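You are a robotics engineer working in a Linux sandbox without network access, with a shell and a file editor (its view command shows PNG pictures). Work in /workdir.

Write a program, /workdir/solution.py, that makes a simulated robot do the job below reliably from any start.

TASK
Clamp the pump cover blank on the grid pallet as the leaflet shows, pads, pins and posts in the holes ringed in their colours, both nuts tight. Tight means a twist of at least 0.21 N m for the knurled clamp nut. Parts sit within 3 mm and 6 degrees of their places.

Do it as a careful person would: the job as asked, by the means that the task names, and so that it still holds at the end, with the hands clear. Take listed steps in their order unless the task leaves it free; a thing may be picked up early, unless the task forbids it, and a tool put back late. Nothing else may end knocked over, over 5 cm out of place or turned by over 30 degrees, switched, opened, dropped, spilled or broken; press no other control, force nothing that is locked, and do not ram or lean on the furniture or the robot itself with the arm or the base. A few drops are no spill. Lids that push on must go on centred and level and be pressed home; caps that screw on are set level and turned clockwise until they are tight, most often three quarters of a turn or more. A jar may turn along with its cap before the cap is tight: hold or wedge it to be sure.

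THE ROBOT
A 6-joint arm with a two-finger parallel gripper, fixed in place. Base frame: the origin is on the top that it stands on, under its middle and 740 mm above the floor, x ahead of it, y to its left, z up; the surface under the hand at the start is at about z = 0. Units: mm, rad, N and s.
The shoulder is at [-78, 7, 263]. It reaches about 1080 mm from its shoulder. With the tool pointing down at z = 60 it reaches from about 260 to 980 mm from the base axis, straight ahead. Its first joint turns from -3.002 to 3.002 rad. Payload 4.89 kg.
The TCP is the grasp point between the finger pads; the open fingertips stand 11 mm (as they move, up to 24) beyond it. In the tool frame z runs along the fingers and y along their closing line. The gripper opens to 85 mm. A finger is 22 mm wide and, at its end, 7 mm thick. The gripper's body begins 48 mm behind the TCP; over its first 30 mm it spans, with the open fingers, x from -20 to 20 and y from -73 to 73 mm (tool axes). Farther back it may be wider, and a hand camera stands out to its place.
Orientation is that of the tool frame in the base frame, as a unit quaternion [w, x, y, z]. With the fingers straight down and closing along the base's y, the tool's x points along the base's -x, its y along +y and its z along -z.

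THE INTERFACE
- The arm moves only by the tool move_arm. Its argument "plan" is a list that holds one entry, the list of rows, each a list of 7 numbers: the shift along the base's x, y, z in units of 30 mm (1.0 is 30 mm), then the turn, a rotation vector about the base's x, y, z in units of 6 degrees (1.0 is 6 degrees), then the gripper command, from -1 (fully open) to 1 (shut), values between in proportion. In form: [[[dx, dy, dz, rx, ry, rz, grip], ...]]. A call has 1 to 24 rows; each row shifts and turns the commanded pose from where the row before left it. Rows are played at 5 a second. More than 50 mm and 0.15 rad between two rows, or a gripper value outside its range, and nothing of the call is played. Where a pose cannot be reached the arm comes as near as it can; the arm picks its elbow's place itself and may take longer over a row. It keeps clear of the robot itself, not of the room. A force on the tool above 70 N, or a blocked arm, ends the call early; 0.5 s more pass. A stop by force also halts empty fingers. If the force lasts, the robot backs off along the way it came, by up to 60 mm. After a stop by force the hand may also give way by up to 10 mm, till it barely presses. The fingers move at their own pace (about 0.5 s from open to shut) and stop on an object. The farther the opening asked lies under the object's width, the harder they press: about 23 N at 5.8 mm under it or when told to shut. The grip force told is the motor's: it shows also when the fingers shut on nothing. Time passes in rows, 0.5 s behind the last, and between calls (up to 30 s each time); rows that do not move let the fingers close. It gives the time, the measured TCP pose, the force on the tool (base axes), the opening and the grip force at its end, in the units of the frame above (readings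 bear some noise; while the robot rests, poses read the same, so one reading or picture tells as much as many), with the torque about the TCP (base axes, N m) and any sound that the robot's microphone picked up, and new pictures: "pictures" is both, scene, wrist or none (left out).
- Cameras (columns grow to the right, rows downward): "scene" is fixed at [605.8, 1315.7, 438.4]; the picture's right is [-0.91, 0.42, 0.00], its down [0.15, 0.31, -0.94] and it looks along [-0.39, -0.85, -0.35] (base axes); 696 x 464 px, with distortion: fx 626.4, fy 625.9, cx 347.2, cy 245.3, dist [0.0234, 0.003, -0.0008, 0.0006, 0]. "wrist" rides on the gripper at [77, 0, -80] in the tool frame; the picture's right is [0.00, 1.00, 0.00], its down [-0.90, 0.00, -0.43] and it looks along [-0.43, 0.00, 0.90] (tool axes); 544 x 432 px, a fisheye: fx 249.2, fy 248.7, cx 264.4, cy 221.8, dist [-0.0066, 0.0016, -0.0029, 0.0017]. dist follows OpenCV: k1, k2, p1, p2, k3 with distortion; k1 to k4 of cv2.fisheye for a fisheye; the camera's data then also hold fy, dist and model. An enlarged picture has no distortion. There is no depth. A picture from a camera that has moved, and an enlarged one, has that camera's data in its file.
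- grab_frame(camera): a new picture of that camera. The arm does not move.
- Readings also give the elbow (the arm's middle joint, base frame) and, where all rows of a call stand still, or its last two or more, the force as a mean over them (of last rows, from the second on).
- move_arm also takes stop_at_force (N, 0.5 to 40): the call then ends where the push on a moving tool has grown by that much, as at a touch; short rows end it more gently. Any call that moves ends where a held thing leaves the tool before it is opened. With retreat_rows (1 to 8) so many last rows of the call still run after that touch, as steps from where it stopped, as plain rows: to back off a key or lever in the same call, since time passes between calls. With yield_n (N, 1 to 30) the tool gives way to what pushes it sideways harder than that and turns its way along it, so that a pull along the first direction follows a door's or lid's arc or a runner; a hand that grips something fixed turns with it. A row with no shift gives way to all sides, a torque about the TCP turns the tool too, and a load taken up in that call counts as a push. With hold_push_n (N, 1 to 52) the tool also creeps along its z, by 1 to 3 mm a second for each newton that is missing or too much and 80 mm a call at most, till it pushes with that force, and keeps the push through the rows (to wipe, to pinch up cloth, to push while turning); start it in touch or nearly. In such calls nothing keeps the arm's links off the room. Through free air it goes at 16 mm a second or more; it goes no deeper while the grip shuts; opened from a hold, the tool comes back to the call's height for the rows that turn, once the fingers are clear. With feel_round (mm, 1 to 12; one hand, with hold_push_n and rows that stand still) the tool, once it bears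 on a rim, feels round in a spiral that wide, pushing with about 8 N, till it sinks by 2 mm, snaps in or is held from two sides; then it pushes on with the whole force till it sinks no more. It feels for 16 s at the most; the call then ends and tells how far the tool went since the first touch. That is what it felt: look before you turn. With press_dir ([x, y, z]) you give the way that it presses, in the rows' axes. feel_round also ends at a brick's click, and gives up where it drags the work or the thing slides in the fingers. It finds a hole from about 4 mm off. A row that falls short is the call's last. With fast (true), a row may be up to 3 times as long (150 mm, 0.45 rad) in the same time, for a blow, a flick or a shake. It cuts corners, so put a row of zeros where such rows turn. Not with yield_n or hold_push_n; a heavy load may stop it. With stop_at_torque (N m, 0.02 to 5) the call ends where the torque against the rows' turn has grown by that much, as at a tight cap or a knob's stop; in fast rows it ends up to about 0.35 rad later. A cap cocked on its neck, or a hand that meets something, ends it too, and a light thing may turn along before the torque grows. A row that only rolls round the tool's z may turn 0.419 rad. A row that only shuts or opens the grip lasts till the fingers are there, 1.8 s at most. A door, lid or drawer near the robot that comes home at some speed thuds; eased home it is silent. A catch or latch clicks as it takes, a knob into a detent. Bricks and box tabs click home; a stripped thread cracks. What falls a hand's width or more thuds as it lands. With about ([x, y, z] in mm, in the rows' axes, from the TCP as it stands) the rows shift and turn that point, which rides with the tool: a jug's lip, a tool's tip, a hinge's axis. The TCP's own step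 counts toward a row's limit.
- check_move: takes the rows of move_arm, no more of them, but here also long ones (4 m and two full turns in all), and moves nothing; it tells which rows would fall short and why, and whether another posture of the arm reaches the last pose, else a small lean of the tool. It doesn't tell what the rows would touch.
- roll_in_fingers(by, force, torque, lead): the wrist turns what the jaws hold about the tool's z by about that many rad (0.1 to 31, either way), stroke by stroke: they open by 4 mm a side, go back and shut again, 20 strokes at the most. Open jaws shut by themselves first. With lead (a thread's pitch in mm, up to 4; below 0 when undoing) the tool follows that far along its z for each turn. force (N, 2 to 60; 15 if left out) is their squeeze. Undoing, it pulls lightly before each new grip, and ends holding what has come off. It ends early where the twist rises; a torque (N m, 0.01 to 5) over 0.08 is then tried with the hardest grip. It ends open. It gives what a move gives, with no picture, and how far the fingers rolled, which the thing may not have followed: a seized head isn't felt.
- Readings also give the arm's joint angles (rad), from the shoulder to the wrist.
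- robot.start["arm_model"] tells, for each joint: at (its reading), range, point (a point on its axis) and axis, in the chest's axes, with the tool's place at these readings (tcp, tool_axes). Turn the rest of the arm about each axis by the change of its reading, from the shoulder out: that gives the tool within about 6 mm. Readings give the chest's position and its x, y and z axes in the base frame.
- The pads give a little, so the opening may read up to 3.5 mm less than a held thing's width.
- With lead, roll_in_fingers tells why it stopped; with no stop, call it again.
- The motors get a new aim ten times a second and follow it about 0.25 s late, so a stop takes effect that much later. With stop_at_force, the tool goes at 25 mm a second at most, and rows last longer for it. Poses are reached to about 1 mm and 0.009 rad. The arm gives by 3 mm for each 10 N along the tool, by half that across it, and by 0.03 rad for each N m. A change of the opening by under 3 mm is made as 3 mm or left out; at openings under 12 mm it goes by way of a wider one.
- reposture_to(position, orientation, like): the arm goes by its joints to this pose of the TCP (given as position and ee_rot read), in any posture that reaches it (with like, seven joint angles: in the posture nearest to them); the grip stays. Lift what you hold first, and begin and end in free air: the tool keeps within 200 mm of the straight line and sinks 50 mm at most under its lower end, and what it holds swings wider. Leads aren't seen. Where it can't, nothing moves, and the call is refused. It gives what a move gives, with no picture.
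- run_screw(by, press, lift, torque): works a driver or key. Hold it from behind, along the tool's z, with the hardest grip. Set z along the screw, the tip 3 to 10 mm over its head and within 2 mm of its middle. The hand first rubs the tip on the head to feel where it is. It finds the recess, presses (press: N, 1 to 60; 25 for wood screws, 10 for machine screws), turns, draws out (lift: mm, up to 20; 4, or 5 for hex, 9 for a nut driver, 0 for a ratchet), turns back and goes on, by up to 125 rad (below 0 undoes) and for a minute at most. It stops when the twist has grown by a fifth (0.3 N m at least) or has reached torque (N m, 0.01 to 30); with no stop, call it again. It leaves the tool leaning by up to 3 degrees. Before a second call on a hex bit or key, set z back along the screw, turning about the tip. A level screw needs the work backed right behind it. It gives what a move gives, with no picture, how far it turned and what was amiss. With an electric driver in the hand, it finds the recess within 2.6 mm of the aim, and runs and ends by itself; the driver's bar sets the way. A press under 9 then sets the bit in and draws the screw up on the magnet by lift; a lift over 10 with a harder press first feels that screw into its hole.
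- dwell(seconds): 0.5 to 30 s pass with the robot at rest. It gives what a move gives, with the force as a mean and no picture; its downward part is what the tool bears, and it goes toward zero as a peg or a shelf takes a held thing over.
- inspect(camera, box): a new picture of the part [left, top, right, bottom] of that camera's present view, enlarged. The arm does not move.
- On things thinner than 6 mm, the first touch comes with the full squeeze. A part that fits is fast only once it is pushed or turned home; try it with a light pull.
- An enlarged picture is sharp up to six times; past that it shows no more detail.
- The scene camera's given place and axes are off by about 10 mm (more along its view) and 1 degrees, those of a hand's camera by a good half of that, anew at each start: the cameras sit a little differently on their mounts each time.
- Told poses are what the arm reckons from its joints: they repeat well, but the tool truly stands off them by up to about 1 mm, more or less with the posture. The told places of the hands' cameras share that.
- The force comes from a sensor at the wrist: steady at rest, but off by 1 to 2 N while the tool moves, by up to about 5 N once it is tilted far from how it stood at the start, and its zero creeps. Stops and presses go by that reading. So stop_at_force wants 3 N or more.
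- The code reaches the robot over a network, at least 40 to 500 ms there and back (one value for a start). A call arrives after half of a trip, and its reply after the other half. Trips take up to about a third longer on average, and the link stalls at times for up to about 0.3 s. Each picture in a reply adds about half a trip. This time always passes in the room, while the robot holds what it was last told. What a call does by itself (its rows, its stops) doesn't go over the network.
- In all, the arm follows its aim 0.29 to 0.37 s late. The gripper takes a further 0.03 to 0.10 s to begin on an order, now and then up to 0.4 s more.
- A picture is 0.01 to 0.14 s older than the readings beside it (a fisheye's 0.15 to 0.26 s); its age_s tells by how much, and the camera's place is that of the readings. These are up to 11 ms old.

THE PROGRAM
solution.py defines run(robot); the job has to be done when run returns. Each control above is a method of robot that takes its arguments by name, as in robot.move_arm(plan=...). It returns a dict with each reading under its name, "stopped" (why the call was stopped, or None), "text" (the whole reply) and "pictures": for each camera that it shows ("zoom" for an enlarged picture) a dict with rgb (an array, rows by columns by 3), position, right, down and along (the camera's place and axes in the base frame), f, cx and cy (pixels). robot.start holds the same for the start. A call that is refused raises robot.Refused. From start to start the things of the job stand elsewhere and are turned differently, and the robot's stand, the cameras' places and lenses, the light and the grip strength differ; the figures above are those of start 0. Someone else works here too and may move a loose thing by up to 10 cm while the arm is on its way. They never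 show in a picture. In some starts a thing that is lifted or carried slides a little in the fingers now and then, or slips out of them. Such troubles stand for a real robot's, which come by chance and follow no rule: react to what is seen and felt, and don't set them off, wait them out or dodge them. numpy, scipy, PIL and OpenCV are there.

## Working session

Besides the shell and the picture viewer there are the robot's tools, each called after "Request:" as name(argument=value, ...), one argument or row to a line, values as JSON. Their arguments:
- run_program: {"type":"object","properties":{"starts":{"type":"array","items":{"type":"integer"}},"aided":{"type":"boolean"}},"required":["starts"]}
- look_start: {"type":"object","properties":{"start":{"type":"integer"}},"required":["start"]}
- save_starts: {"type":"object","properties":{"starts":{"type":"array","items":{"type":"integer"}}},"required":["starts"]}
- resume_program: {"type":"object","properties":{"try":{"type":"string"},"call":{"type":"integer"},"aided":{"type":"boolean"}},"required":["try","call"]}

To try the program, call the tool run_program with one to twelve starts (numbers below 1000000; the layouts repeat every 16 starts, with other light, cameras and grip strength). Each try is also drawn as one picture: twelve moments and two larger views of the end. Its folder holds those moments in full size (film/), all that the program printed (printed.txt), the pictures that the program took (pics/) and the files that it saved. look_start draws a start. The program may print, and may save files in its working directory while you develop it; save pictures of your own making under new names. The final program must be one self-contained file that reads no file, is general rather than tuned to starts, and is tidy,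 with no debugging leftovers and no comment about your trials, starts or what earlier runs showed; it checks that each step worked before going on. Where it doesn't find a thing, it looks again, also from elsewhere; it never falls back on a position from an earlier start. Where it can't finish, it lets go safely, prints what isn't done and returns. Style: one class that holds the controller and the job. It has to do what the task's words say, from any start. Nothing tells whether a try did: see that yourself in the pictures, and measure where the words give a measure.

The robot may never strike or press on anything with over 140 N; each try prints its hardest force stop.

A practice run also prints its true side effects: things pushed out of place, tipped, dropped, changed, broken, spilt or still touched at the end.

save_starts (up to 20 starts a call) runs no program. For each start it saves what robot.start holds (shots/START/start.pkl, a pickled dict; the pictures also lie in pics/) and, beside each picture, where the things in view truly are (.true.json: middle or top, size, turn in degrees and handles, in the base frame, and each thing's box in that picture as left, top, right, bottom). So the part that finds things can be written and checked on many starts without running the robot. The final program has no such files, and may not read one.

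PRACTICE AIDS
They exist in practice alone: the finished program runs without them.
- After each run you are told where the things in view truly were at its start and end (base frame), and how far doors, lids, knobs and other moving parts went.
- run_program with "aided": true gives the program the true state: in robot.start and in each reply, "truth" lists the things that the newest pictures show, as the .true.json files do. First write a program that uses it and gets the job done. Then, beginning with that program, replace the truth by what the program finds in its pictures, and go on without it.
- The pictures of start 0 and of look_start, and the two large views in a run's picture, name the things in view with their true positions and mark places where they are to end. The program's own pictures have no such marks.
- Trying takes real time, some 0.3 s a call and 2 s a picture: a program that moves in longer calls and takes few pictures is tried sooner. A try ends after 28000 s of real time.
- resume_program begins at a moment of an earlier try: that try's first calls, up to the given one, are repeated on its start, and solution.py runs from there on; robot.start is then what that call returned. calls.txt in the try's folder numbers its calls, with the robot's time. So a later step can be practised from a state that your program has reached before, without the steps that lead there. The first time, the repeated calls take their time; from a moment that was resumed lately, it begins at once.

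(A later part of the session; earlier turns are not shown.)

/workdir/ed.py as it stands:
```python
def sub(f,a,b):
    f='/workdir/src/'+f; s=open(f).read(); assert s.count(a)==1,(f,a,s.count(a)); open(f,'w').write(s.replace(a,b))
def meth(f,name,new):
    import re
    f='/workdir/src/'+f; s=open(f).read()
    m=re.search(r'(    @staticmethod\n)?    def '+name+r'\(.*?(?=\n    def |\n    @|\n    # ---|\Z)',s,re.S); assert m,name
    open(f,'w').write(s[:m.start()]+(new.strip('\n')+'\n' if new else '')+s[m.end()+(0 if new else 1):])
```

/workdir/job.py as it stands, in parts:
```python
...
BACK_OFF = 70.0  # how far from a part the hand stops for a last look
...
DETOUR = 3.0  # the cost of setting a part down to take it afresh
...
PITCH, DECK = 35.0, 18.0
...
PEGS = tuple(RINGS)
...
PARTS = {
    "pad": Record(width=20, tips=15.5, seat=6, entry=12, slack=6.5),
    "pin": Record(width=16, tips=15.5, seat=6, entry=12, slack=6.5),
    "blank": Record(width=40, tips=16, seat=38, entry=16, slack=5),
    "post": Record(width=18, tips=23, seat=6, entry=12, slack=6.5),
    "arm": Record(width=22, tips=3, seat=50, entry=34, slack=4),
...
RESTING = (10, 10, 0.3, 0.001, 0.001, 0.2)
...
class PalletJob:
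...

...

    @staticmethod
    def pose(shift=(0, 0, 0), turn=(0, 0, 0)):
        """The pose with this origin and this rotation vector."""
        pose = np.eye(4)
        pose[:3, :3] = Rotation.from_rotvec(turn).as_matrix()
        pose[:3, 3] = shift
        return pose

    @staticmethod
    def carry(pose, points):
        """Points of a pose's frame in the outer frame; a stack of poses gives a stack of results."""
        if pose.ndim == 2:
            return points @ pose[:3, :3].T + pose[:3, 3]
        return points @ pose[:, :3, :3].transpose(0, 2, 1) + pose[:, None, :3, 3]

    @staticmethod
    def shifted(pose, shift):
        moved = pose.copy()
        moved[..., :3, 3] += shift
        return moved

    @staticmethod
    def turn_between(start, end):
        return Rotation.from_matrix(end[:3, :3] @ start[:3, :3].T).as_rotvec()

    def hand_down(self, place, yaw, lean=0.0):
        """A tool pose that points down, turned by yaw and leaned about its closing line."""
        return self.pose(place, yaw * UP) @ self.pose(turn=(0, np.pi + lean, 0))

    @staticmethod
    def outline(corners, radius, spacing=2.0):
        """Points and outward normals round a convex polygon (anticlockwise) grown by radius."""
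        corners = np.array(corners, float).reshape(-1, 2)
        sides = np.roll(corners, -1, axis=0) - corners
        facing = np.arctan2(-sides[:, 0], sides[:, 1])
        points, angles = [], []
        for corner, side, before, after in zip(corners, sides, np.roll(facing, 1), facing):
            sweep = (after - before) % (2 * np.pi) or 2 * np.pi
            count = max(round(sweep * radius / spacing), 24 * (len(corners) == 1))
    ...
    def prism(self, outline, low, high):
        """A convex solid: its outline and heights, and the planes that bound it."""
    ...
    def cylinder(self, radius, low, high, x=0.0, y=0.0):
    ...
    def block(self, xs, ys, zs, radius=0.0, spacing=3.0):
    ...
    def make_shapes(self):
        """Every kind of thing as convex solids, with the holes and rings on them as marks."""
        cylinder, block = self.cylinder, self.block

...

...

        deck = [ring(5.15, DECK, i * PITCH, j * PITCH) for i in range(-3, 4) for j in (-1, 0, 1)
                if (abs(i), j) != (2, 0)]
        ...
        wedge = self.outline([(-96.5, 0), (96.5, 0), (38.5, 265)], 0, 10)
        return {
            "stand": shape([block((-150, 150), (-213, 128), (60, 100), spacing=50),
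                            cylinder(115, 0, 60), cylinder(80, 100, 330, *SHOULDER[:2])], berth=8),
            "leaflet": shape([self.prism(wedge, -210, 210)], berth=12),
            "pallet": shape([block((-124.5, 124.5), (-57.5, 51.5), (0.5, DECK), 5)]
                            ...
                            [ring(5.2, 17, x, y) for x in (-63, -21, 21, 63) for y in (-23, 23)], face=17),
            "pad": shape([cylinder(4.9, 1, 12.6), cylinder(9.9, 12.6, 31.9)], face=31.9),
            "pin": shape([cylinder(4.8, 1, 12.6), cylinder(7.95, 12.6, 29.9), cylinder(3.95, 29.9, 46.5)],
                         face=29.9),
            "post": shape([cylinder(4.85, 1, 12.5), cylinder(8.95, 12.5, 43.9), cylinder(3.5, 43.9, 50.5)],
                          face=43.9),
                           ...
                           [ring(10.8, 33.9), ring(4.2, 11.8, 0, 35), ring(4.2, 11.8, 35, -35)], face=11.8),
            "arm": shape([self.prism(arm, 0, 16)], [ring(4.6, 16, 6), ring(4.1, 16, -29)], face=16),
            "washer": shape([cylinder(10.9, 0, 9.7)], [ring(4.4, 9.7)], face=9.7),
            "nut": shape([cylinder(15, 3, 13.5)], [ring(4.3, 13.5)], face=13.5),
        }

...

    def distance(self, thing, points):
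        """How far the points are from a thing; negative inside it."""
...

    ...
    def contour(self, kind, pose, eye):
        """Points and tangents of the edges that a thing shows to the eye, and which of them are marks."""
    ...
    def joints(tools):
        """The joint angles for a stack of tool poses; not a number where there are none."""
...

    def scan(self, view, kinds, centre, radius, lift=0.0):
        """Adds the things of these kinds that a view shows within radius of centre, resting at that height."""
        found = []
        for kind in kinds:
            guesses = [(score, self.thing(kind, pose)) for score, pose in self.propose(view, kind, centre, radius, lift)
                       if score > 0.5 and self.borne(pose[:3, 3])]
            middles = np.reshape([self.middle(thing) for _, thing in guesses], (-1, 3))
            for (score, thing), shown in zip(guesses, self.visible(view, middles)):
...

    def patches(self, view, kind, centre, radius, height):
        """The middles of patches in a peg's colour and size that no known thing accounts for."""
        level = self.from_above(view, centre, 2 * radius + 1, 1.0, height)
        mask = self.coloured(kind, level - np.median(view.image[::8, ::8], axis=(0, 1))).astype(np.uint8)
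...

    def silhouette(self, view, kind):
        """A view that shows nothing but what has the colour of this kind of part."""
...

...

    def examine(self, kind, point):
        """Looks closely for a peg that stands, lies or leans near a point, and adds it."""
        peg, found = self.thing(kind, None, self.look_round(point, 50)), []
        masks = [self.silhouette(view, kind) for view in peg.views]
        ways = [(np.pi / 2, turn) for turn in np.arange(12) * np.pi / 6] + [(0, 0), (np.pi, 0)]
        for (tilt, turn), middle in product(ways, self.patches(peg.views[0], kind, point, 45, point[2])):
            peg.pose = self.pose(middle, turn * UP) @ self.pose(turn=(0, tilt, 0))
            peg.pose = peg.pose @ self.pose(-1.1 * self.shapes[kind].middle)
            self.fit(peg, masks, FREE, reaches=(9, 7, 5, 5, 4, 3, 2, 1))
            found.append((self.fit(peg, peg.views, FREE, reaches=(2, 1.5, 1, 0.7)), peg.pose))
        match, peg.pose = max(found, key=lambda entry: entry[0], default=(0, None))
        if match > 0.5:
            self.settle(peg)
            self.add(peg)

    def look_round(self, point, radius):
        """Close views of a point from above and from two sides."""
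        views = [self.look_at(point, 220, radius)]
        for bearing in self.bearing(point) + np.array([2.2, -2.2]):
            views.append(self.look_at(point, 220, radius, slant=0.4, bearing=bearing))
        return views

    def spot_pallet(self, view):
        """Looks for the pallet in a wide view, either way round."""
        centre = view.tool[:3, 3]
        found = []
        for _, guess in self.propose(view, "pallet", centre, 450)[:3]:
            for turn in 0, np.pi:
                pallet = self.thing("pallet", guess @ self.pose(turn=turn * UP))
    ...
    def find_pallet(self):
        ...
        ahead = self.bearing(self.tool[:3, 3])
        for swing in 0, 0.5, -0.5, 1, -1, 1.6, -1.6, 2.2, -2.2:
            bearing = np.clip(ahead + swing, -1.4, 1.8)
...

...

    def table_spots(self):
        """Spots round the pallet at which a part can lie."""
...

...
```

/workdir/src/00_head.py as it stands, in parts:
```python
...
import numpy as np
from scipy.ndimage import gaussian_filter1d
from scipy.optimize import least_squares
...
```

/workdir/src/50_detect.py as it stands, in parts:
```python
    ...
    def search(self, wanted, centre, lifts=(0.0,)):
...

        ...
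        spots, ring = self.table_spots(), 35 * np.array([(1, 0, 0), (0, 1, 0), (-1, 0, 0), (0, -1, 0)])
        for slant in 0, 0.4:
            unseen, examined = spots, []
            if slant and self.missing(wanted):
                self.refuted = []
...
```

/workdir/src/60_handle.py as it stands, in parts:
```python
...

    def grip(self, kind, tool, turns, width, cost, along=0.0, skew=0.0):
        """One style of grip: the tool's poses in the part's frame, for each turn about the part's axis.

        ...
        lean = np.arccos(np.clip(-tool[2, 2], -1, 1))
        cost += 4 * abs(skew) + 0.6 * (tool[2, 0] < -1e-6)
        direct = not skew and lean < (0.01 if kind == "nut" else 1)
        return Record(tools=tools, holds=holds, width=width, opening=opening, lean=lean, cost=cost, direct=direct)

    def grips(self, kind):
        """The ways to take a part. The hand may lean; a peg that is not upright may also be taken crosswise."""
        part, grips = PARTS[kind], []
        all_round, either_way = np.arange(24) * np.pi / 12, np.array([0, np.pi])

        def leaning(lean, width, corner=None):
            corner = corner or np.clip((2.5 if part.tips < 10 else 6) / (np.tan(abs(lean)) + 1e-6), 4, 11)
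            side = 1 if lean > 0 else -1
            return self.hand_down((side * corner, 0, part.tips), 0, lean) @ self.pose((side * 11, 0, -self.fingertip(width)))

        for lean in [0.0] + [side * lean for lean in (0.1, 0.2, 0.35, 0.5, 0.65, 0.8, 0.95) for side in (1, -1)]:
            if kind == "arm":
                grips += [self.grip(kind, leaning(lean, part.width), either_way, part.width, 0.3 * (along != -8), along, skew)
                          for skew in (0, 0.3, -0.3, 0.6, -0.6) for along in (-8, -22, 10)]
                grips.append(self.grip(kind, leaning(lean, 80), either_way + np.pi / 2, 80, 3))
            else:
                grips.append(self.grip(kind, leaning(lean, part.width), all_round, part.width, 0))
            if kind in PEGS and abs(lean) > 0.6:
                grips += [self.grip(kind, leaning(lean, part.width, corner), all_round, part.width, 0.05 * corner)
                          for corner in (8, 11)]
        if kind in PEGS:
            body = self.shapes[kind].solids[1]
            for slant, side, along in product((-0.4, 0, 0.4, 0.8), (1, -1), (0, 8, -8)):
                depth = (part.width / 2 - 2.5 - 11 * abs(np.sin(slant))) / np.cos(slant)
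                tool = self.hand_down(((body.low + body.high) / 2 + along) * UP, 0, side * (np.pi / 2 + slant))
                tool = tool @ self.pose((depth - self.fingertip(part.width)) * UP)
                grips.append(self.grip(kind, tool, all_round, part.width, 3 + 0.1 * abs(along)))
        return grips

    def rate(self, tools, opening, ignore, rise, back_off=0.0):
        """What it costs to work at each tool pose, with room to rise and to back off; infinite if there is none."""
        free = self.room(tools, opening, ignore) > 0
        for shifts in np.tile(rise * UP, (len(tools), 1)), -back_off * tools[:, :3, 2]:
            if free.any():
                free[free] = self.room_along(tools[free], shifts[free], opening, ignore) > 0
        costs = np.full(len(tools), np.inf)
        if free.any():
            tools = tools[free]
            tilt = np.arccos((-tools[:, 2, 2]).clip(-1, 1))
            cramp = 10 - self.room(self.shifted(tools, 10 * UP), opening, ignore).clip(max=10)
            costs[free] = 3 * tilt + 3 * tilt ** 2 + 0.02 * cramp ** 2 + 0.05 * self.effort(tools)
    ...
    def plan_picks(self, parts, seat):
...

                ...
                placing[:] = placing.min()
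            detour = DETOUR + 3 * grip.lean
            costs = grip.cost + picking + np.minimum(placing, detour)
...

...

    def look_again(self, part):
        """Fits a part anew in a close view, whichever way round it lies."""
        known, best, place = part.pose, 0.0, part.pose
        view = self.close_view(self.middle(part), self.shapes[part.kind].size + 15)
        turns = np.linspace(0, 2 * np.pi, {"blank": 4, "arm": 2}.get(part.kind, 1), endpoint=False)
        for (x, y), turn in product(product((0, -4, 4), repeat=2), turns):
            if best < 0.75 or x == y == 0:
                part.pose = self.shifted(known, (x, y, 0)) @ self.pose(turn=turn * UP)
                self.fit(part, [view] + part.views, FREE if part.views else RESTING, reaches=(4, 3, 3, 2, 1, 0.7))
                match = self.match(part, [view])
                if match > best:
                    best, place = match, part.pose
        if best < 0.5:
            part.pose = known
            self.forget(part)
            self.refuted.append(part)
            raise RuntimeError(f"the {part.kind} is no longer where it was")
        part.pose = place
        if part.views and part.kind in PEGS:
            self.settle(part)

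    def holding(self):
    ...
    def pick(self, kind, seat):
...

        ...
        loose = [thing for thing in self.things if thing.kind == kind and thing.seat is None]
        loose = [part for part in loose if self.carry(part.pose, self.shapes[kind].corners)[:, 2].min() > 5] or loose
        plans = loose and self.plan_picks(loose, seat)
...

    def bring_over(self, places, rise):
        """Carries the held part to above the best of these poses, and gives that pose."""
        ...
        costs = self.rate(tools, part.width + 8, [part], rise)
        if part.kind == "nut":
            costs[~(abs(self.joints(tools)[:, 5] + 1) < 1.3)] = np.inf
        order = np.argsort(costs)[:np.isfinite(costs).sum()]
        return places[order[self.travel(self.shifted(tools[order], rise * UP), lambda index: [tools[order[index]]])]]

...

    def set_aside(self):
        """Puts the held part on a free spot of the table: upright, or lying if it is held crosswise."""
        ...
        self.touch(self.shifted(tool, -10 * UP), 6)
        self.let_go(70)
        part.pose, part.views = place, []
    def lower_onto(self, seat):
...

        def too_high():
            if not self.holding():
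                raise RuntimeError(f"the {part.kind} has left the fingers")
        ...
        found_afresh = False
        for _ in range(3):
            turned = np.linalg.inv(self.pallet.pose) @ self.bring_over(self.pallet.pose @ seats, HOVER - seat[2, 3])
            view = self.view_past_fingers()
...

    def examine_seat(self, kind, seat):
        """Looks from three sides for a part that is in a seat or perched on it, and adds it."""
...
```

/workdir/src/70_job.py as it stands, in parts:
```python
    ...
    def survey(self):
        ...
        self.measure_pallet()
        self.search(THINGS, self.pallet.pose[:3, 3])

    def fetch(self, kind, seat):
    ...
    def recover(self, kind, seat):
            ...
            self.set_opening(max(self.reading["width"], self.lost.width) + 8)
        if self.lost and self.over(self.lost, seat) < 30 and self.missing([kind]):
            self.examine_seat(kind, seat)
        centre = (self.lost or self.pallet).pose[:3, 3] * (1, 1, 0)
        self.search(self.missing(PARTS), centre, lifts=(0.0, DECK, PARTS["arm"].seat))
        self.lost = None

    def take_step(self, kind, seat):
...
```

View /workdir/t.png

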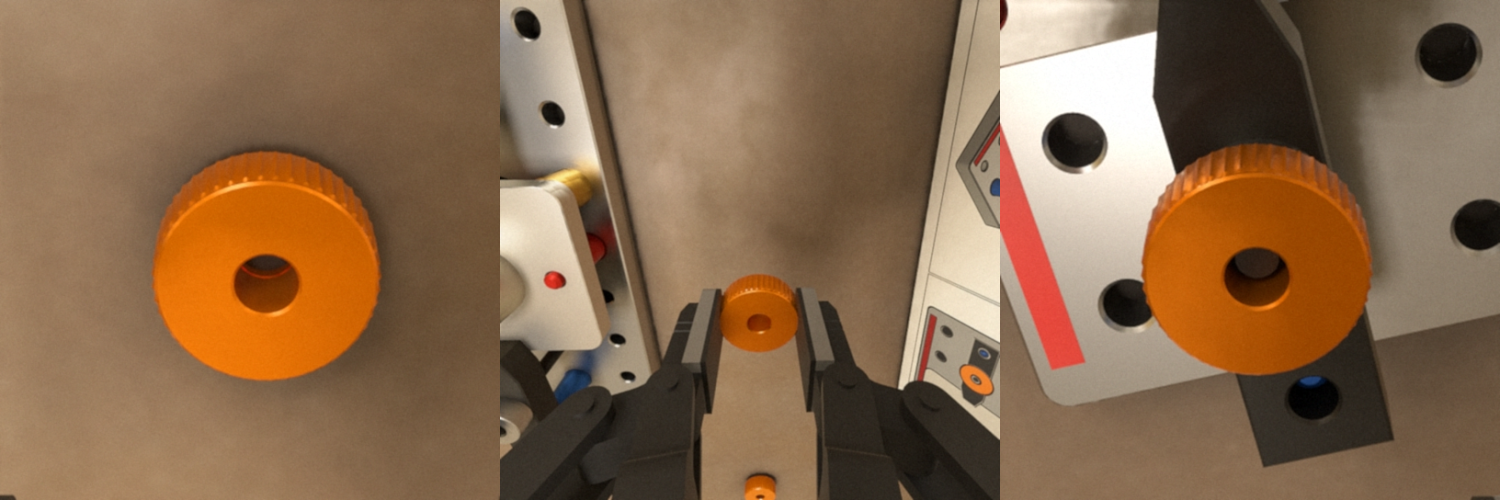

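```bash
cd /workdir && cp -r src src_v1 && cp job.py job_v1.py && cat > e1.py <<'E'
from ed import *
# shapes: body first, wall
sub('10_geometry.py','''            "leaflet": shape([self.prism(wedge, -210, 210)], berth=12),''','''            "leaflet": shape([self.prism(wedge, -210, 210), wall], berth=12),''')
sub('10_geometry.py','''        return {
            "stand"''','''        wall = block((105, 400), (0, 1500), (-1500, 1500), spacing=150)
        return {
            "stand"''')
sub('10_geometry.py','''"""Every kind of thing as convex solids, with the holes and rings on them as marks."""''','''"""Every kind of thing as convex solids, its body first, with the holes and rings on them as marks."""''')
sub('10_geometry.py','''shape([cylinder(4.9, 1, 12.6), cylinder(9.9, 12.6, 31.9)], face=31.9)''','''shape([cylinder(9.9, 12.6, 31.9), cylinder(4.9, 1, 12.6)], face=31.9)''')
sub('10_geometry.py','''cylinder(4.8, 1, 12.6), cylinder(7.95, 12.6, 29.9),''','''cylinder(7.95, 12.6, 29.9), cylinder(4.8, 1, 12.6),''')
sub('10_geometry.py','''cylinder(4.85, 1, 12.5), cylinder(8.95, 12.5, 43.9),''','''cylinder(8.95, 12.5, 43.9), cylinder(4.85, 1, 12.5),''')
sub('10_geometry.py','''[ring(4.6, 16, 6), ring(4.1, 16, -29)], face=16),''','''bore(4.6, 16, 6) + bore(4.1, 16, -29), face=16),''')
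sub('10_geometry.py','''[ring(4.4, 9.7)], face=9.7),''','''bore(4.4, 9.7), face=9.7),''')
sub('10_geometry.py','''shape([cylinder(15, 3, 13.5)], [ring(4.3, 13.5)], face=13.5),''','''shape([cylinder(15, 3, 13.5), cylinder(9, 0, 3)], bore(4.3, 13.5), face=13.5),''')
sub('10_geometry.py','''        deck = [ring(5.15''','''        def bore(radius, z, x=0.0):
            return [ring(radius, 0, x), ring(radius, z, x)]

        deck = [ring(5.15''')
sub('10_geometry.py','''    def distance(self, thing, points):''','''    def lowest(self, thing):
        return self.carry(thing.pose, self.shapes[thing.kind].corners)[:, 2].min()

    def look_alikes(self, thing):
        """The poses in which a part takes up about the same room as in its own, which comes first."""
        turns = {"blank": np.outer((1, 2, 3), np.pi / 2 * UP), "arm": [np.pi * UP],
                 "pad": [(np.pi, 0, 0)], "nut": [(np.pi, 0, 0)]}.get(thing.kind, [])
        middle = self.shapes[thing.kind].middle
        return [thing.pose] + [thing.pose @ self.pose(middle, turn) @ self.pose(-middle) for turn in turns]

    def distance(self, thing, points):''')

meth('50_detect.py','add','''
    def sunk(self, thing, other):
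        """Whether a good part of a thing's body would be inside another thing."""
        corners = self.shapes[thing.kind].solids[0].corners
        core = self.carry(thing.pose, 0.8 * corners + 0.2 * corners.mean(0))
        return (self.distance(other, core) < 0).mean() > 0.15

    def add(self, thing):
        """Takes a thing into the list unless it would be inside a known one; a large thing ousts small loose ones."""
        def apart(other):
            return not self.sunk(thing, other) and not self.sunk(other, thing)

        if all(apart(other) or (other.kind in ROUND and other.seat is None and thing.kind not in ROUND)
               for other in self.things):
            self.things = [*filter(apart, self.things), thing]
''')
meth('50_detect.py','borne','')
sub('50_detect.py','''    def scan(self, view, kinds, centre, radius, lift=0.0):
        """Adds the things of these kinds that a view shows within radius of centre, resting at that height."""
        found = []
        for kind in kinds:
            guesses = [(score, self.thing(kind, pose)) for score, pose in self.propose(view, kind, centre, radius, lift)
                       if score > 0.5 and self.borne(pose[:3, 3])]
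''','''    def scan(self, view, centre, radius):
        """Adds the things that a view shows upright on the table within radius of centre."""
        found = []
        for kind in THINGS:
            guesses = [(score, self.thing(kind, pose)) for score, pose in self.propose(view, kind, centre, radius)
                       if score > 0.5]
''')
sub('50_detect.py','''    def patches(self, view, kind, centre, radius, height):
        """The middles of patches in a peg's colour and size that no known thing accounts for."""
        level = self.from_above(view, centre, 2 * radius + 1, 1.0, height)''','''    def patches(self, view, kind, centre, radius, height=10.0):
        """The middles of patches in a part's colour and size that no known thing accounts for."""
        level = self.from_above(view, centre, 2 * radius + 1, 1.0, height)''')
meth('50_detect.py','silhouette','''
    @staticmethod
    def attitudes(kind):
        """Rotation vectors for the ways in which a part may come to lie, but for those that look alike."""
        if kind in ROUND:
            angles = [(heading, pitch, 0) for pitch in range(0, 181, 15)
                      for heading in np.linspace(0, 360, 1 + round(23 * np.sin(np.radians(pitch))), endpoint=False)]
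        elif kind == "arm":
            angles = list(product(np.arange(0, 360, 7.5), range(0, 61, 15), range(0, 180, 45)))
        else:
            angles = list(product(range(0, 360, 6), range(0, 46, 15), (0, 15, 30)))
        return Rotation.from_euler("ZYX", angles, degrees=True).as_rotvec()

    def guess_poses(self, kind, views, point):
        """For each attitude, the pose near a point in which a part's contour suits the views best; best first."""
        shape, count = self.shapes[kind], 128
        cell, heights = 2.0 if shape.size > 50 else 1.5, np.arange(5, 100, 5.0)
        fields = [fft2([self.edge_map(view, point, count, cell, height).view(np.complex64)[..., 0] for height in heights])
                  for view in views]
        centre, guesses = np.r_[point[:2], 30], []
        for turn in self.attitudes(kind):
            pose, spectra = self.pose(centre, turn) @ self.pose(-shape.middle), 0
            for view, field in zip(views, fields):
                eye = view.camera[:3, 3]
                points, tangents, _ = self.contour(kind, pose, eye)
                rays = np.array([points, points + 0.1 * tangents]) - eye
                spots, beside = (eye - centre + rays * (centre[2] - eye[2]) / rays[..., 2:]) @ [1, 1j, 0] / cell
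                pattern = np.zeros((count, count), np.complex64)
                cells = spots.imag.round().astype(int), spots.real.round().astype(int)
                np.add.at(pattern, cells, -np.exp(2j * np.angle(beside - spots)) / len(spots))
                spectra = spectra + field * fft2(pattern).conj()
            low = np.searchsorted(heights, centre[2] - self.lowest(self.thing(kind, pose)) - 3)
            scores = ifft2(spectra[low:]).real
            z, y, x = np.unravel_index(scores.argmax(), scores.shape)
            shift = *cell * (np.array([x, y]) - (count - 1) / 2), heights[low + z] - centre[2]
            guesses.append((scores.max(), self.shifted(pose, shift)))
        return [pose for _, pose in sorted(guesses, key=lambda guess: -guess[0])]
''')
meth('50_detect.py','settle','''
    def settle(self, part):
        """Squares up a part that lies nearly flat or on its side; on the table, one view will then do for it."""
        shape = self.shapes[part.kind]
        if part.kind in ("arm", "washer") and part.pose[2, 2] < 0:
            part.pose = part.pose @ self.pose(shape.middle, (np.pi, 0, 0)) @ self.pose(-shape.middle)
        up = part.pose[2, :3]
        square = up * (1, 1, 0) if part.kind in ROUND and abs(up[2]) < 0.7 else up * (abs(up) == abs(up).max())
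        turn = np.cross(square / np.linalg.norm(square), up)
        if np.linalg.norm(turn) < (0.1 if part.kind in ROUND else 0.04):
            part.pose = part.pose @ self.pose(shape.middle, turn) @ self.pose(-shape.middle)
            foot = min(self.lowest(part), part.pose[2, 3])
            if foot < 3:
                part.pose, part.views = self.shifted(part.pose, -foot * UP), []
''')
meth('50_detect.py','examine','''
    def examine(self, kind, point):
        """Looks from three sides for a part that lies anyhow near a point, and adds it."""
        self.locate(kind, self.look_round(point, 100), point)

    def locate(self, kind, views, point):
        """Adds the part that accounts for most edges in the views, if it matches them and could truly be there."""
        part, found = self.thing(kind, None, views), []

        def try_out(pose):
            part.pose = pose
            match = self.fit(part, views, FREE, reaches=(4, 3, 3, 2, 1.5, 1, 0.7))
            if match > 0.4 and self.lowest(part) > -3 and not any(self.sunk(part, other) for other in self.things) \\
                    and any(self.has_its_colour(view, part) for view in views):
                seen = sum(len(edges.points) for edges in (self.edges(view, part, 1.0) for view in views) if edges)
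                found.append(Record(pose=part.pose, match=match, merit=(match - 0.4) * seen))
                found.sort(key=lambda entry: -entry.merit)

        for pose in self.guess_poses(kind, views, point)[:40]:
            try_out(pose)
        for entry in found[:3]:
            for pose in self.look_alikes(self.thing(kind, entry.pose)):
                try_out(pose)
        if found and found[0].match > 0.58:
            part.pose = found[0].pose
            self.settle(part)
            self.add(part)
''')
sub('50_detect.py','''        views = [self.look_at(point, 220, radius)]
        for bearing in self.bearing(point) + np.array([2.2, -2.2]):
            views.append(self.look_at(point, 220, radius, slant=0.4, bearing=bearing))''','''        views = [self.look_at(point, 250, radius)]
        for bearing in self.bearing(point) + np.array([2.2, -2.2]):
            views.append(self.look_at(point, 250, radius, slant=0.4, bearing=bearing))''')
sub('50_detect.py','for swing in 0, 0.5, -0.5, 1, -1, 1.6, -1.6, 2.2, -2.2:','for swing in 0, 0.3, -0.3, 0.6, -0.6:')
meth('50_detect.py','table_spots','''
    def table_spots(self, spacing):
        """A grid of spots round the pallet at which a part can lie."""
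        grid = product(np.arange(-560, 561, spacing), np.arange(-280, 361, spacing), [8.0])
        spots = self.carry(self.pallet.pose, np.array(list(grid)))
        reach = np.linalg.norm((spots - SHOULDER)[:, :2], axis=1)
        usable = (reach > 120) & (reach < 930)
        for thing in self.things:
            if thing.kind in ("stand", "leaflet"):
                usable &= (self.distance(thing, spots) > 10) & (self.distance(thing, spots + (0, 0, 70)) > -30)
        return spots[usable]
''')
meth('50_detect.py','search','''
    def search(self, wanted, centre, reach=np.inf, slant=0.0):
        """Searches the table outward from centre till all things of the wanted kinds are known."""
        spots, ring = self.table_spots(40), 35 * np.array([(1, 0, 0), (0, 1, 0), (-1, 0, 0), (0, -1, 0)])
        unseen, examined = spots[np.linalg.norm(spots - centre, axis=1) < reach], []
        while self.missing(wanted) and len(unseen) > 3:
            urgency = np.exp(-np.linalg.norm(unseen - centre, axis=1) / 250)
            target = spots[((np.linalg.norm(spots[:, None] - unseen, axis=2) < 150) @ urgency).argmax()]
            seen = np.linalg.norm(unseen - target, axis=1) < 150
            try:
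                view = self.look_at(target, 400, 200, slant)
                seen |= np.all([self.visible(view, unseen + aside) for aside in ring], axis=0)
                self.scan(view, target, 240)
                for kind in HUES:
                    for point in self.patches(view, kind, target, 220):
                        if kind in self.missing(wanted) and all(np.linalg.norm(point - old) > 15 for old in examined):
                            examined.append(point)
                            self.examine(kind, point)
            except RuntimeError as trouble:
                print(f"Cannot look at {target[:2].round()}: {trouble}.")
            unseen = unseen[~seen]

    def find_again(self, kind, centre):
        """Looks for a part that has gone astray: ever further round, first from high up and then closely.

        The last round looks at a slant, and gives what a close view has refuted another chance.
        """
        spots = self.table_spots(80)
        spots = spots[np.argsort(np.linalg.norm(spots - centre, axis=1))] + 15 * UP
        for reach, slant, close in (0, 0, [centre]), (220, 0, spots[:9]), (np.inf, 0, spots[9:30]), (np.inf, 0.4, []):
            if slant and self.missing([kind]):
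                self.refuted = []
            self.search([kind], centre, reach, slant)
            for spot in close:
                try:
                    if self.missing([kind]):
                        self.examine(kind, spot)
                except RuntimeError as trouble:
                    print(f"Cannot look at {spot[:2].round()}: {trouble}.")
''')
sub('00_head.py','from scipy.ndimage','from scipy.fft import fft2, ifft2\nfrom scipy.ndimage')
E
python3 e1.py && ./build.sh && cat > t_loc.py <<'E'
"""offline test of locate on logged view triples: t_loc.py RUN kind idx [idx..] (idx = last of the triple)"""
from showrun import *
np.set_printoptions(precision=2,suppress=True,linewidth=200)
def test(j,at,log,kind,i,show=None):
    V=[at(k) for k in (i-2,i-1,i)]
    # the point looked at: nearest to the three optical centres
    A=np.zeros((3,3)); b=np.zeros(3)
    for v in V:
        d=v.camera[:3,:3]@[(272-v.lens['cx'])/v.lens['f'],(272-v.lens['cy'])/v.lens['f'],1]; d/=np.linalg.norm(d); M=np.eye(3)-np.outer(d,d); A+=M; b+=M@v.camera[:3,3]
    p=np.linalg.solve(A,b); n=len(j.things); t0=time.time(); j.locate(kind,V,p)
    tr=[(t['centre'],t['tilt']) for t in (log[i]['truth'] or []) if NAMES.get(t['name'])==kind and np.linalg.norm(np.array(t['centre'])-p)<130]
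    new=j.things[n:]
    print(kind,i,'at',p.round(),f'{time.time()-t0:.0f}s','truth',tr,'found',[(j.middle(t),np.degrees(np.arccos(t.pose[2,2].clip(-1,1))).round(),round(j.match(t,V),2)) for t in new])
    if show is not None: show+=[draw(j,v,new) for v in V]
if __name__=='__main__':
    j,at,log=load(sys.argv[1]); ims=[]
    for i in sys.argv[3:]: test(j,at,log,sys.argv[2],int(i),ims)
    sheet(ims,3,450)
E
python3 - <<'E'
import sys; sys.path.insert(0,'/workdir')
from showrun import *
for r,a,b in ('021_start24',50,62),('021_start21',27,42):
    j,at,log=load(r); print([(i,log[i]['tag']) for i in range(a,b)])
E
```

```text
1450 job.py
[(50, 262), (51, 265), (52, 268), (53, 271), (54, 274), (55, 277), (56, 280), (57, 283), (58, 286), (59, 289), (60, 292), (61, 295)]
[(27, 105), (28, 115), (29, 118), (30, 122), (31, 125), (32, 128), (33, 131), (34, 134), (35, 138), (36, 141), (37, 144), (38, 147), (39, 150), (40, 154), (41, 157)]
```

```bash
cd /workdir && python3 t_loc.py 021_start24 post 53 57 61 && python3 t_loc.py 021_start21 pad 34 39 && python3 t_loc.py 021_start24 washer 53 &&  python3 t_loc.py 021_start24 arm 53 && python3 t_loc.py 021_start24 post 53 57
```

```text
post 53 at [364.  45.  35.] 7s truth [([366.0, 54.0, 39.0], 12)] found [(array([365.08,  54.42,  38.71]), np.float64(13.0), 0.85)]
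post 57 at [363.  55.  32.] 7s truth [([366.0, 54.0, 39.0], 12)] found [(array([365.23,  54.36,  38.82]), np.float64(12.0), 0.83)]
post 61 at [516. 192.  59.] 6s truth [([516.0, 198.0, 32.0], 0)] found []
pad 34 at [ 221. -136.   11.] 5s truth [] found []
pad 39 at [ 588. -662.  -65.] 5s truth [] found []
washer 53 at [364.  45.  35.] 5s truth [] found []
arm 53 at [364.  45.  35.] 10s truth [] found []
post 53 at [364.  45.  35.] 7s truth [([366.0, 54.0, 39.0], 12)] found [(array([365.08,  54.42,  38.71]), np.float64(13.0), 0.85)]
post 57 at [363.  55.  32.] 8s truth [([366.0, 54.0, 39.0], 12)] found [(array([365.23,  54.36,  38.82]), np.float64(12.0), 0.83)]
```

View /workdir/t.png

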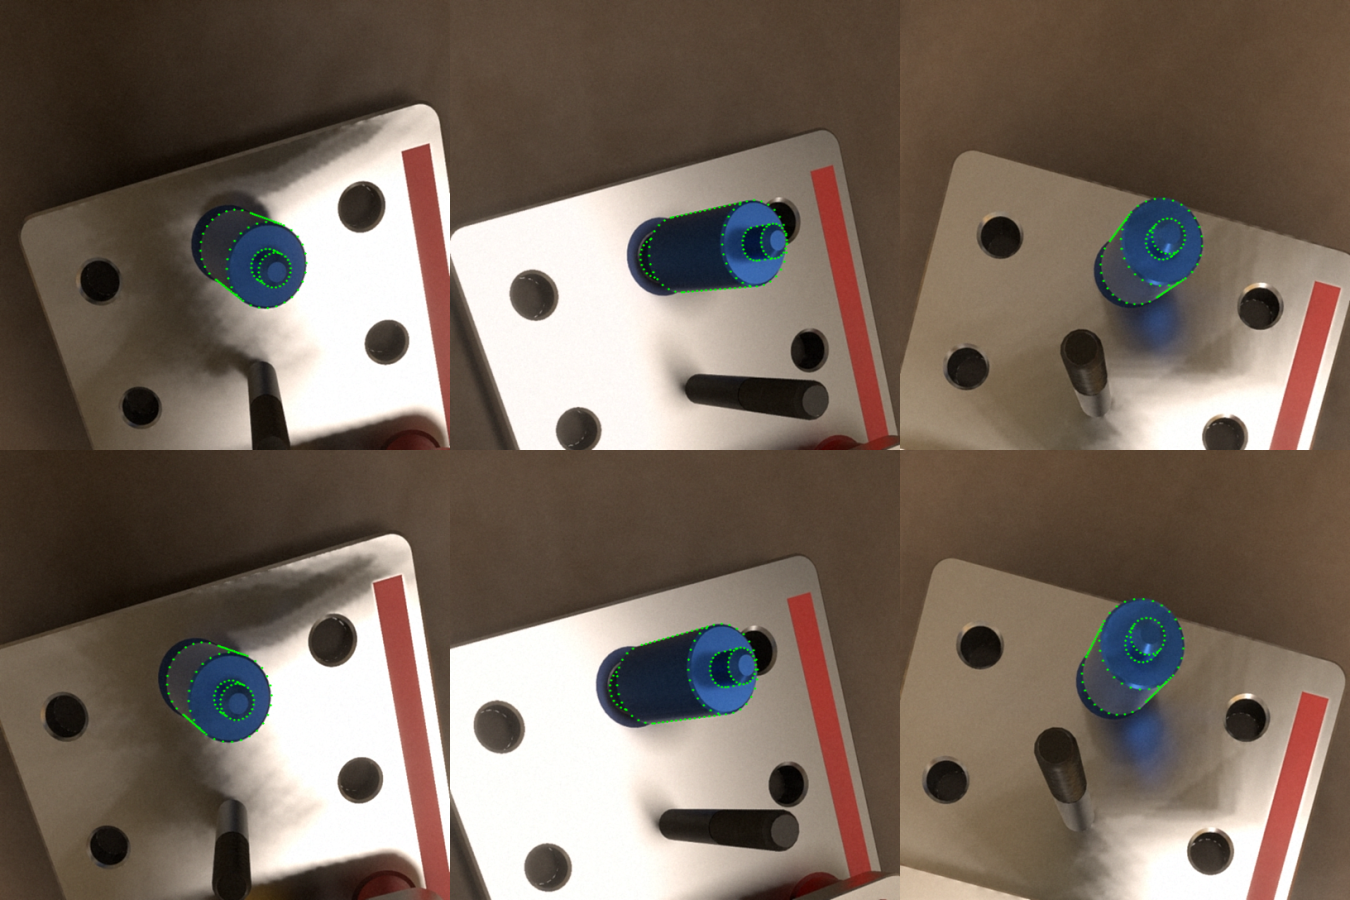

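```bash
cd /workdir && cat > e2.py <<'E'
from ed import *
sub('50_detect.py','''    def guess_poses(self, kind, views, point):''','''    def unexplained(self, view):
        """A view with the edges of all known things blanked out."""
        image = view.image.copy()
        for thing in self.things:
            points = self.contour(thing.kind, thing.pose, view.camera[:3, 3])[0]
            for pixel in self.project(view, points[self.visible(view, points, [thing])]):
                cv2.circle(image, pixel.round().astype(int).tolist(), 3, (np.nan,) * 3, -1)
        return Record(**{**vars(view), "image": image})

    def guess_poses(self, kind, views, point):''')
sub('50_detect.py','''                  for view in views]
        centre, guesses''','''                  for view in map(self.unexplained, views)]
        centre, guesses''')
sub('50_detect.py','''    def examine(self, kind, point):
        """Looks from three sides for a part that lies anyhow near a point, and adds it."""
        self.locate(kind, self.look_round(point, 100), point)

    def locate(self, kind, views, point):''','''    def examine(self, kind, point, likely=()):
        """Looks from three sides for a part that lies anyhow near a point, or in one of the likely poses."""
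        point = np.r_[point[:2], 25.0]
        views = [self.look_at(point, 250, 100)]
        for bearing in self.bearing(point) + np.array([2.2, -2.2]):
            views.append(self.look_at(point, 250, 100, slant=0.4, bearing=bearing))
        self.locate(kind, views, [*likely, *self.guess_poses(kind, views, point)[:40]])

    def locate(self, kind, views, guesses):''')
sub('50_detect.py','for pose in self.guess_poses(kind, views, point)[:40]:\n','for pose in guesses:\n')
meth('50_detect.py','look_round','')
sub('50_detect.py''',''')] + 15 * UP
        for reach, slant, close in (0, 0, [centre]), (220, 0, spots[:9]), (np.inf, 0, spots[9:30]), (np.inf, 0.4, []):''',''')]
        for reach, slant, close in (220, 0, spots[:9]), (np.inf, 0, spots[9:30]), (np.inf, 0.4, []):''')

sub('60_handle.py','''        cost += 4 * abs(skew) + 0.6 * (tool[2, 0] < -1e-6)
''','''        regrips = max(0, round(2 * self.rest_tilt(kind, lean) / np.pi - 0.2))
        cost += 4 * abs(skew) + 0.6 * (tool[2, 0] < -1e-6) + 4 * regrips
''')
sub('60_handle.py','''    def grip(self, kind, tool''','''    @staticmethod
    def rest_tilt(kind, lean):
        """The least tilt at which a part can be put down from a grip with this lean. A flat one may be tipped."""
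        return next(tilt for tilt in (0, 0 if kind in PEGS else 0.75, np.pi / 2, np.pi) if lean - tilt < 1)

    def grip(self, kind, tool''')
sub('60_handle.py','''        regrips = max(0, round(2 * self.rest_tilt(kind, lean) / np.pi - 0.2))
        cost += 4 * abs(skew) + 0.6 * (tool[2, 0] < -1e-6) + 4 * regrips
''','''        cost += 4 * abs(skew) + 0.6 * (tool[2, 0] < -1e-6) + 3.5 * self.rest_tilt(kind, lean)
''')
meth('60_handle.py','grips','''
    def grips(self, kind):
        """The ways to take a part: from its top with the hand leaning, from its foot, and from its side."""
        part, shape, grips = PARTS[kind], self.shapes[kind], []
        body = shape.solids[0]
        all_round, either_way = np.arange(24) * np.pi / 12, np.array([0, np.pi])
        upside_down = self.pose((body.low + body.high - 2) * UP, (np.pi, 0, 0))

        def from_top(lean, width, corner=None):
            corner = corner or np.clip((2.5 if part.tips < 10 else 6) / (np.tan(abs(lean)) + 1e-6), 4, 11)
            side = 1 if lean > 0 else -1
            tool = self.hand_down((side * corner, 0, part.tips), 0, lean)
            return tool @ self.pose((side * 11, 0, -self.fingertip(width)))

        def from_side(lean, width, height, depth, roll=0.0):
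            return self.hand_down(height * UP, 0, lean) @ self.pose((depth - self.fingertip(width)) * UP, roll * UP)

        for lean in [0.0] + [side * lean for lean in (0.1, 0.2, 0.35, 0.5, 0.65, 0.8, 0.95) for side in (1, -1)]:
            if kind == "arm":
                for skew, along in product((0, 0.3, -0.3, 0.6, -0.6), (-8, -22, 10)):
                    grips.append(self.grip(kind, from_top(lean, part.width), either_way, part.width,
                                           0.3 * (along != -8), along, skew))
                grips.append(self.grip(kind, from_top(lean, 80), either_way + np.pi / 2, 80, 3))
                continue
            for corner in (None, 8, 11) if kind in PEGS and abs(lean) > 0.6 else [None]:
                tool, cost = from_top(lean, part.width, corner), 0.05 * (corner or 0)
                grips.append(self.grip(kind, tool, all_round, part.width, cost))
                if kind in HUES:
                    grips.append(self.grip(kind, upside_down @ tool, all_round, part.width, cost))
        if kind in ROUND:
            for slant, side, along in product((-0.4, 0, 0.4), (1, -1), (0, 6, -6)):
                depth = (part.width / 2 - 2.5 - 11 * abs(np.sin(slant))) / np.cos(slant)
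                tool = from_side(side * (np.pi / 2 + slant), part.width, (body.low + body.high) / 2 + along, depth)
                grips.append(self.grip(kind, tool, all_round, part.width, 0.1 * abs(along)))
        if kind != "blank":
            length = np.ptp(shape.corners[:, 2]) + 2 * (kind in PEGS)
            for roll in np.pi / 2, -np.pi / 2:
                tool = from_side(np.pi / 2, length, shape.middle[2], 5 * (kind in PEGS), roll)
                grips.append(self.grip(kind, tool, all_round, length, 2))
        return grips
''')
sub('60_handle.py','detour = DETOUR + 3 * grip.lean','detour = DETOUR + 3 * min(grip.lean, 1)')
meth('60_handle.py','look_again','''
    def look_again(self, part):
        """Fits a part anew in a close view, whichever way round it lies."""
        known, best, place = part.pose, 0.0, part.pose
        view = self.close_view(self.middle(part), self.shapes[part.kind].size + 15)
        for (x, y), pose in product(product((0, -4, 4), repeat=2), self.look_alikes(part)):
            if best < 0.75 or x == y == 0:
                part.pose = self.shifted(pose, (x, y, 0))
                self.fit(part, [view] + part.views, FREE if part.views else RESTING, reaches=(4, 3, 3, 2, 1, 0.7))
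                match = self.match(part, [view])
                if match > best:
                    best, place = match, part.pose
        if best < 0.58:
            part.pose = known
            self.forget(part)
            self.refuted.append(part)
            raise RuntimeError(f"the {part.kind} is no longer where it was")
        part.pose = place
        if part.views:
            self.settle(part)
''')
sub('60_handle.py','if self.carry(part.pose, self.shapes[kind].corners)[:, 2].min() > 5] or loose','if self.lowest(part) > 5] or loose')
meth('60_handle.py','bring_over','''
    def bring_over(self, places, rise, back_off=0.0):
        """Carries the held part to above the best of these poses, and gives that pose."""
        part = self.held
        tools = places @ np.linalg.inv(part.grip)
        costs = self.rate(tools, part.width + 8, [part], rise, back_off)
        order = np.argsort(costs)[:np.isfinite(costs).sum()]
        return places[order[self.travel(self.shifted(tools[order], rise * UP), lambda index: [tools[order[index]]])]]
''')
meth('60_handle.py','let_go','''
    def let_go(self, direction):
        """Opens the fingers a little and draws them off that way."""
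        part, self.held = self.held, None
        self.set_opening(part.width + 8)
        self.move(self.shifted(self.tool, 20 * direction), step=10)
        self.move(self.shifted(self.tool, (BACK_OFF - 20) * direction))
''')
meth('60_handle.py','set_aside','''
    def free_places(self, part):
        """Poses on the table that have room for a part and are handy for the arm."""
        grid = np.array(list(product(range(-300, 301, 20), range(-130, 201, 20), [8])))
        spots = self.carry(self.pallet.pose, grid)
        gaps = np.min([self.distance(thing, spots) for thing in self.things if thing is not part], axis=0)
        gaps -= self.shapes[part.kind].size
        remote = (abs(np.linalg.norm((spots - SHOULDER)[:, :2], axis=1) - 520) - 130).clip(0)
        merit = gaps.clip(max=60) - remote - 0.03 * np.linalg.norm(spots - self.middle(part), axis=1)
        best = [spots[i] * (1, 1, 0) for i in np.argsort(-merit)[:12] if gaps[i] > 5]
        return np.reshape([self.pose(spot, turn * UP) for spot in best for turn in np.arange(12) * np.pi / 6], (-1, 4, 4))

    def set_aside(self):
        """Puts the held part on a free spot of the table, as nearly upright as the grip allows."""
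        part, shape, fingers = self.held, self.shapes[self.held.kind], self.held.grip[2, :3]
        tilt = self.rest_tilt(part.kind, np.arccos(np.clip(-fingers[2], -1, 1)))
        rest = self.pose(turn=(0, tilt, 0)) @ self.pose(turn=-np.arctan2(fingers[1], fingers[0]) * UP)
        balls = self.hand_balls(part.width + 8)
        lowest = min(self.carry(rest, np.vstack([shape.corners, 0 * UP]))[:, 2].min(),
                     (self.carry(rest @ np.linalg.inv(part.grip), balls[:, :3])[:, 2] - balls[:, 3]).min() - 1.5)
        rest[:3, 3] = *-self.carry(rest, shape.middle)[:2], -lowest
        places = self.free_places(part)
        if tilt:
            places = places[self.rate(places @ self.hand_down(30 * UP, 0, 0.65), 30, [part], 15, BACK_OFF) < np.inf]
        place = self.bring_over(places @ rest, BACK_OFF, BACK_OFF)
        self.check_grip(self.view_past_fingers())
        tool = place @ np.linalg.inv(part.grip)
        self.move(self.shifted(tool, 20 * UP))
        self.touch(self.shifted(tool, -10 * UP), 6)
        self.let_go(-self.tool[:3, 2])
        part.pose, part.views = place, []
        if tilt:
            self.forget(part)
            self.examine(part.kind, self.middle(part), [place])
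        else:
            part.pose[2, 3] = 0
''')
sub('60_handle.py','''
        def too_high():''','''        if part.kind == "nut":
            seats = seats[abs(self.joints(self.pallet.pose @ seats @ np.linalg.inv(part.grip))[:, 5] + 1) < 1.3]

        def too_high():''')
meth('60_handle.py','examine_seat','''
    def examine_seat(self, kind, seat, point):
        """Looks for a part that was lost near a point of the pallet; it may be home after all."""
        self.check_pallet(self.look_at(self.carry(self.pallet.pose, DECK * UP), 300, 140))
        home = self.pallet.pose @ seat
        self.examine(kind, point, [self.shifted(home, rise * UP) for rise in range(0, PARTS[kind].entry + 3, 4)])
        for part in self.things:
            if part.kind == kind and self.over(part, seat) < 3:
                turn = np.cross(home[:3, 2], part.pose[:3, 2]) if kind in ROUND else self.turn_between(home, part.pose)
                if np.linalg.norm(turn) < 0.08 and part.pose[2, 2] > 0:
                    if kind == "nut":
                        part.pose, part.views = self.shifted(home, (part.pose - home)[:3, 3]), []
                    elif abs(part.pose[2, 3] - home[2, 3]) < 3:
                        part.pose, part.seat = home, seat
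''')
sub('70_job.py','for _ in range(3):\n            if self.pick','for _ in range(5):\n            if self.pick')
sub('70_job.py','self.let_go(70)','self.let_go(UP)')
sub('70_job.py','''        if self.lost and self.over(self.lost, seat) < 30 and self.missing([kind]):
            self.examine_seat(kind, seat)
        centre = (self.lost or self.pallet).pose[:3, 3] * (1, 1, 0)
        self.search(self.missing(PARTS), centre, lifts=(0.0, DECK, PARTS["arm"].seat))
        self.lost = None
''','''        centre = self.middle(self.lost or self.pallet) * (1, 1, 0)
        if self.lost and self.missing([kind]) and self.distance(self.pallet, centre[None])[0] < 25:
            self.examine_seat(kind, seat, centre)
        for astray in self.missing(PARTS):
            self.find_again(astray, centre)
        self.lost = None
''')
sub('70_job.py','''        self.search(THINGS, self.pallet.pose[:3, 3])
''','''        for slant in 0, 0.4:
            self.search(THINGS, self.pallet.pose[:3, 3], slant=slant)
''')
E
python3 e2.py && ./build.sh && sed -i 's/j.locate(kind,V,p)/j.locate(kind,V,j.guess_poses(kind,V,p)[:40])/' t_loc.py && python3 t_loc.py 021_start24 post 53 && cat t_plan.py | head -30; cat t_scan.py | head -40
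```

```text
1481 job.py
post 53 at [364.  45.  35.] 9s truth [([366.0, 54.0, 39.0], 12)] found [(array([365.08,  54.42,  38.71]), np.float64(13.0), 0.85)]
import os; os.environ['OMP_NUM_THREADS']=os.environ['OPENBLAS_NUM_THREADS']='1'
from dev import *
import sys, multiprocessing as mp
def world(n):
    j=job.PalletJob(Stub(n)); T=truth(n); j.things+=T; j.pallet=[t for t in T if t.kind=='pallet'][0]
    for t in T:
        if t.truth.get('tilt',0)>10:
            a={2:np.radians(-103),8:np.radians(135),12:np.pi}[n]; 
            t.pose=P(t.truth['centre'],a*UP)@P(turn=(0,np.radians(t.truth['tilt']),0))@P(-j.shapes[t.kind].middle)
    return j
def one(n):
    j=world(n); o=f'{n}: '; t0=time.time()
    for kind,seat in j.seats():
        plans=j.plan_picks([t for t in j.things if t.kind==kind and t.seat is None],seat)
        if not plans:
            t=[t for t in j.things if t.kind==kind and t.seat is None][0]; o+=f'NONE {kind} {t.pose[:2,3]} '
        else:
            p=plans[0]; t=p.part; lean=np.degrees(p.grip.lean)
            if lean>1 or not p.direct: o+=f"{kind}{t.pose[:2,3].round()} {lean:.0f}{'' if p.direct else ' aside'}{' end' if p.grip.width>60 else ''}{' op %.0f'%p.grip.opening} c{p.cost:.1f} n{len(plans)}; "
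        t.pose=j.pallet.pose@seat; t.seat=seat
    return o+f't{time.time()-t0:.0f}'
if __name__=='__main__':
    with mp.Pool(2) as p: print('\n'.join(p.map(one,[int(x) for x in sys.argv[1:]] or range(16))))
from t_feat import *
np.set_printoptions(suppress=True,precision=1,linewidth=200)
def one(run):
    j,V,T=ready(run); o=run[9:]+': '; t0=time.time()
    for v in V[:0]:
        cam=v.camera; v.camera=v.told; p=j.spot_pallet(v)
        o+=f"pal {(p.pose[:3,3]-j.pallet.pose[:3,3])} {np.degrees(j.turn_between(p.pose,j.pallet.pose)[2]):.0f} m{j.match(p,[v]):.2f}; " if p else 'pal none; '
    sc,lf=j.spot_leaflet(V[1]); lt=[t for t in T if t.kind=='leaflet'][0]
    o+=f"leaf {sc:.2f} {lf.pose[:2,3]-lt.pose[:2,3]} {np.degrees(j.turn_between(lf.pose,lt.pose)[2]):.1f} t{time.time()-t0:.0f}; "
    j.things+=[j.pallet,lt]; t0=time.time()
    for vi,v in enumerate(V):
        if v.tag!='survey': continue
        ray=v.camera[:3,:3]@np.array([(272-v.lens['cx'])/v.lens['f'],(272-v.lens['cy'])/v.lens['f'],1]); c=v.camera[:3,3]-ray*v.camera[2,3]/ray[2]
        kinds=[k for k,n in {**job.NEEDED,'holder':1}.items() if sum(t.kind==k for t in j.things)<n]
        if not kinds: break
        j.scan(v,kinds,c,230)
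    o+=f'views {vi-8} t{time.time()-t0:.0f} '
    used=[]
    for t in T:
        if t.kind in('pallet','leaflet'): continue
        m=[x for x in j.things if x.kind==t.kind and np.linalg.norm(j.middle(x)[:2]-t.truth['centre'][:2])<5]; used+=m
        if not m: o+=f"MISS {t.kind} {t.truth['centre']} "
        elif t.truth['tilt']>10 or m[0].pose[2,2]<.9: o+=f"lying {t.kind} {t.truth['tilt']} {j.middle(m[0])} {m[0].pose[:3,2]*10} "
    for x in j.things[3:]:
        if not any(x is u for u in used): o+=f"FALSE {x.kind} {j.middle(x)} {x.pose[2,2]:.1f} "
    return o
if __name__=='__main__':
    with mp.Pool(2) as p: print('\n'.join(p.map(one,[r for r in CAL if len(sys.argv)<2 or r[9:] in sys.argv])))
```

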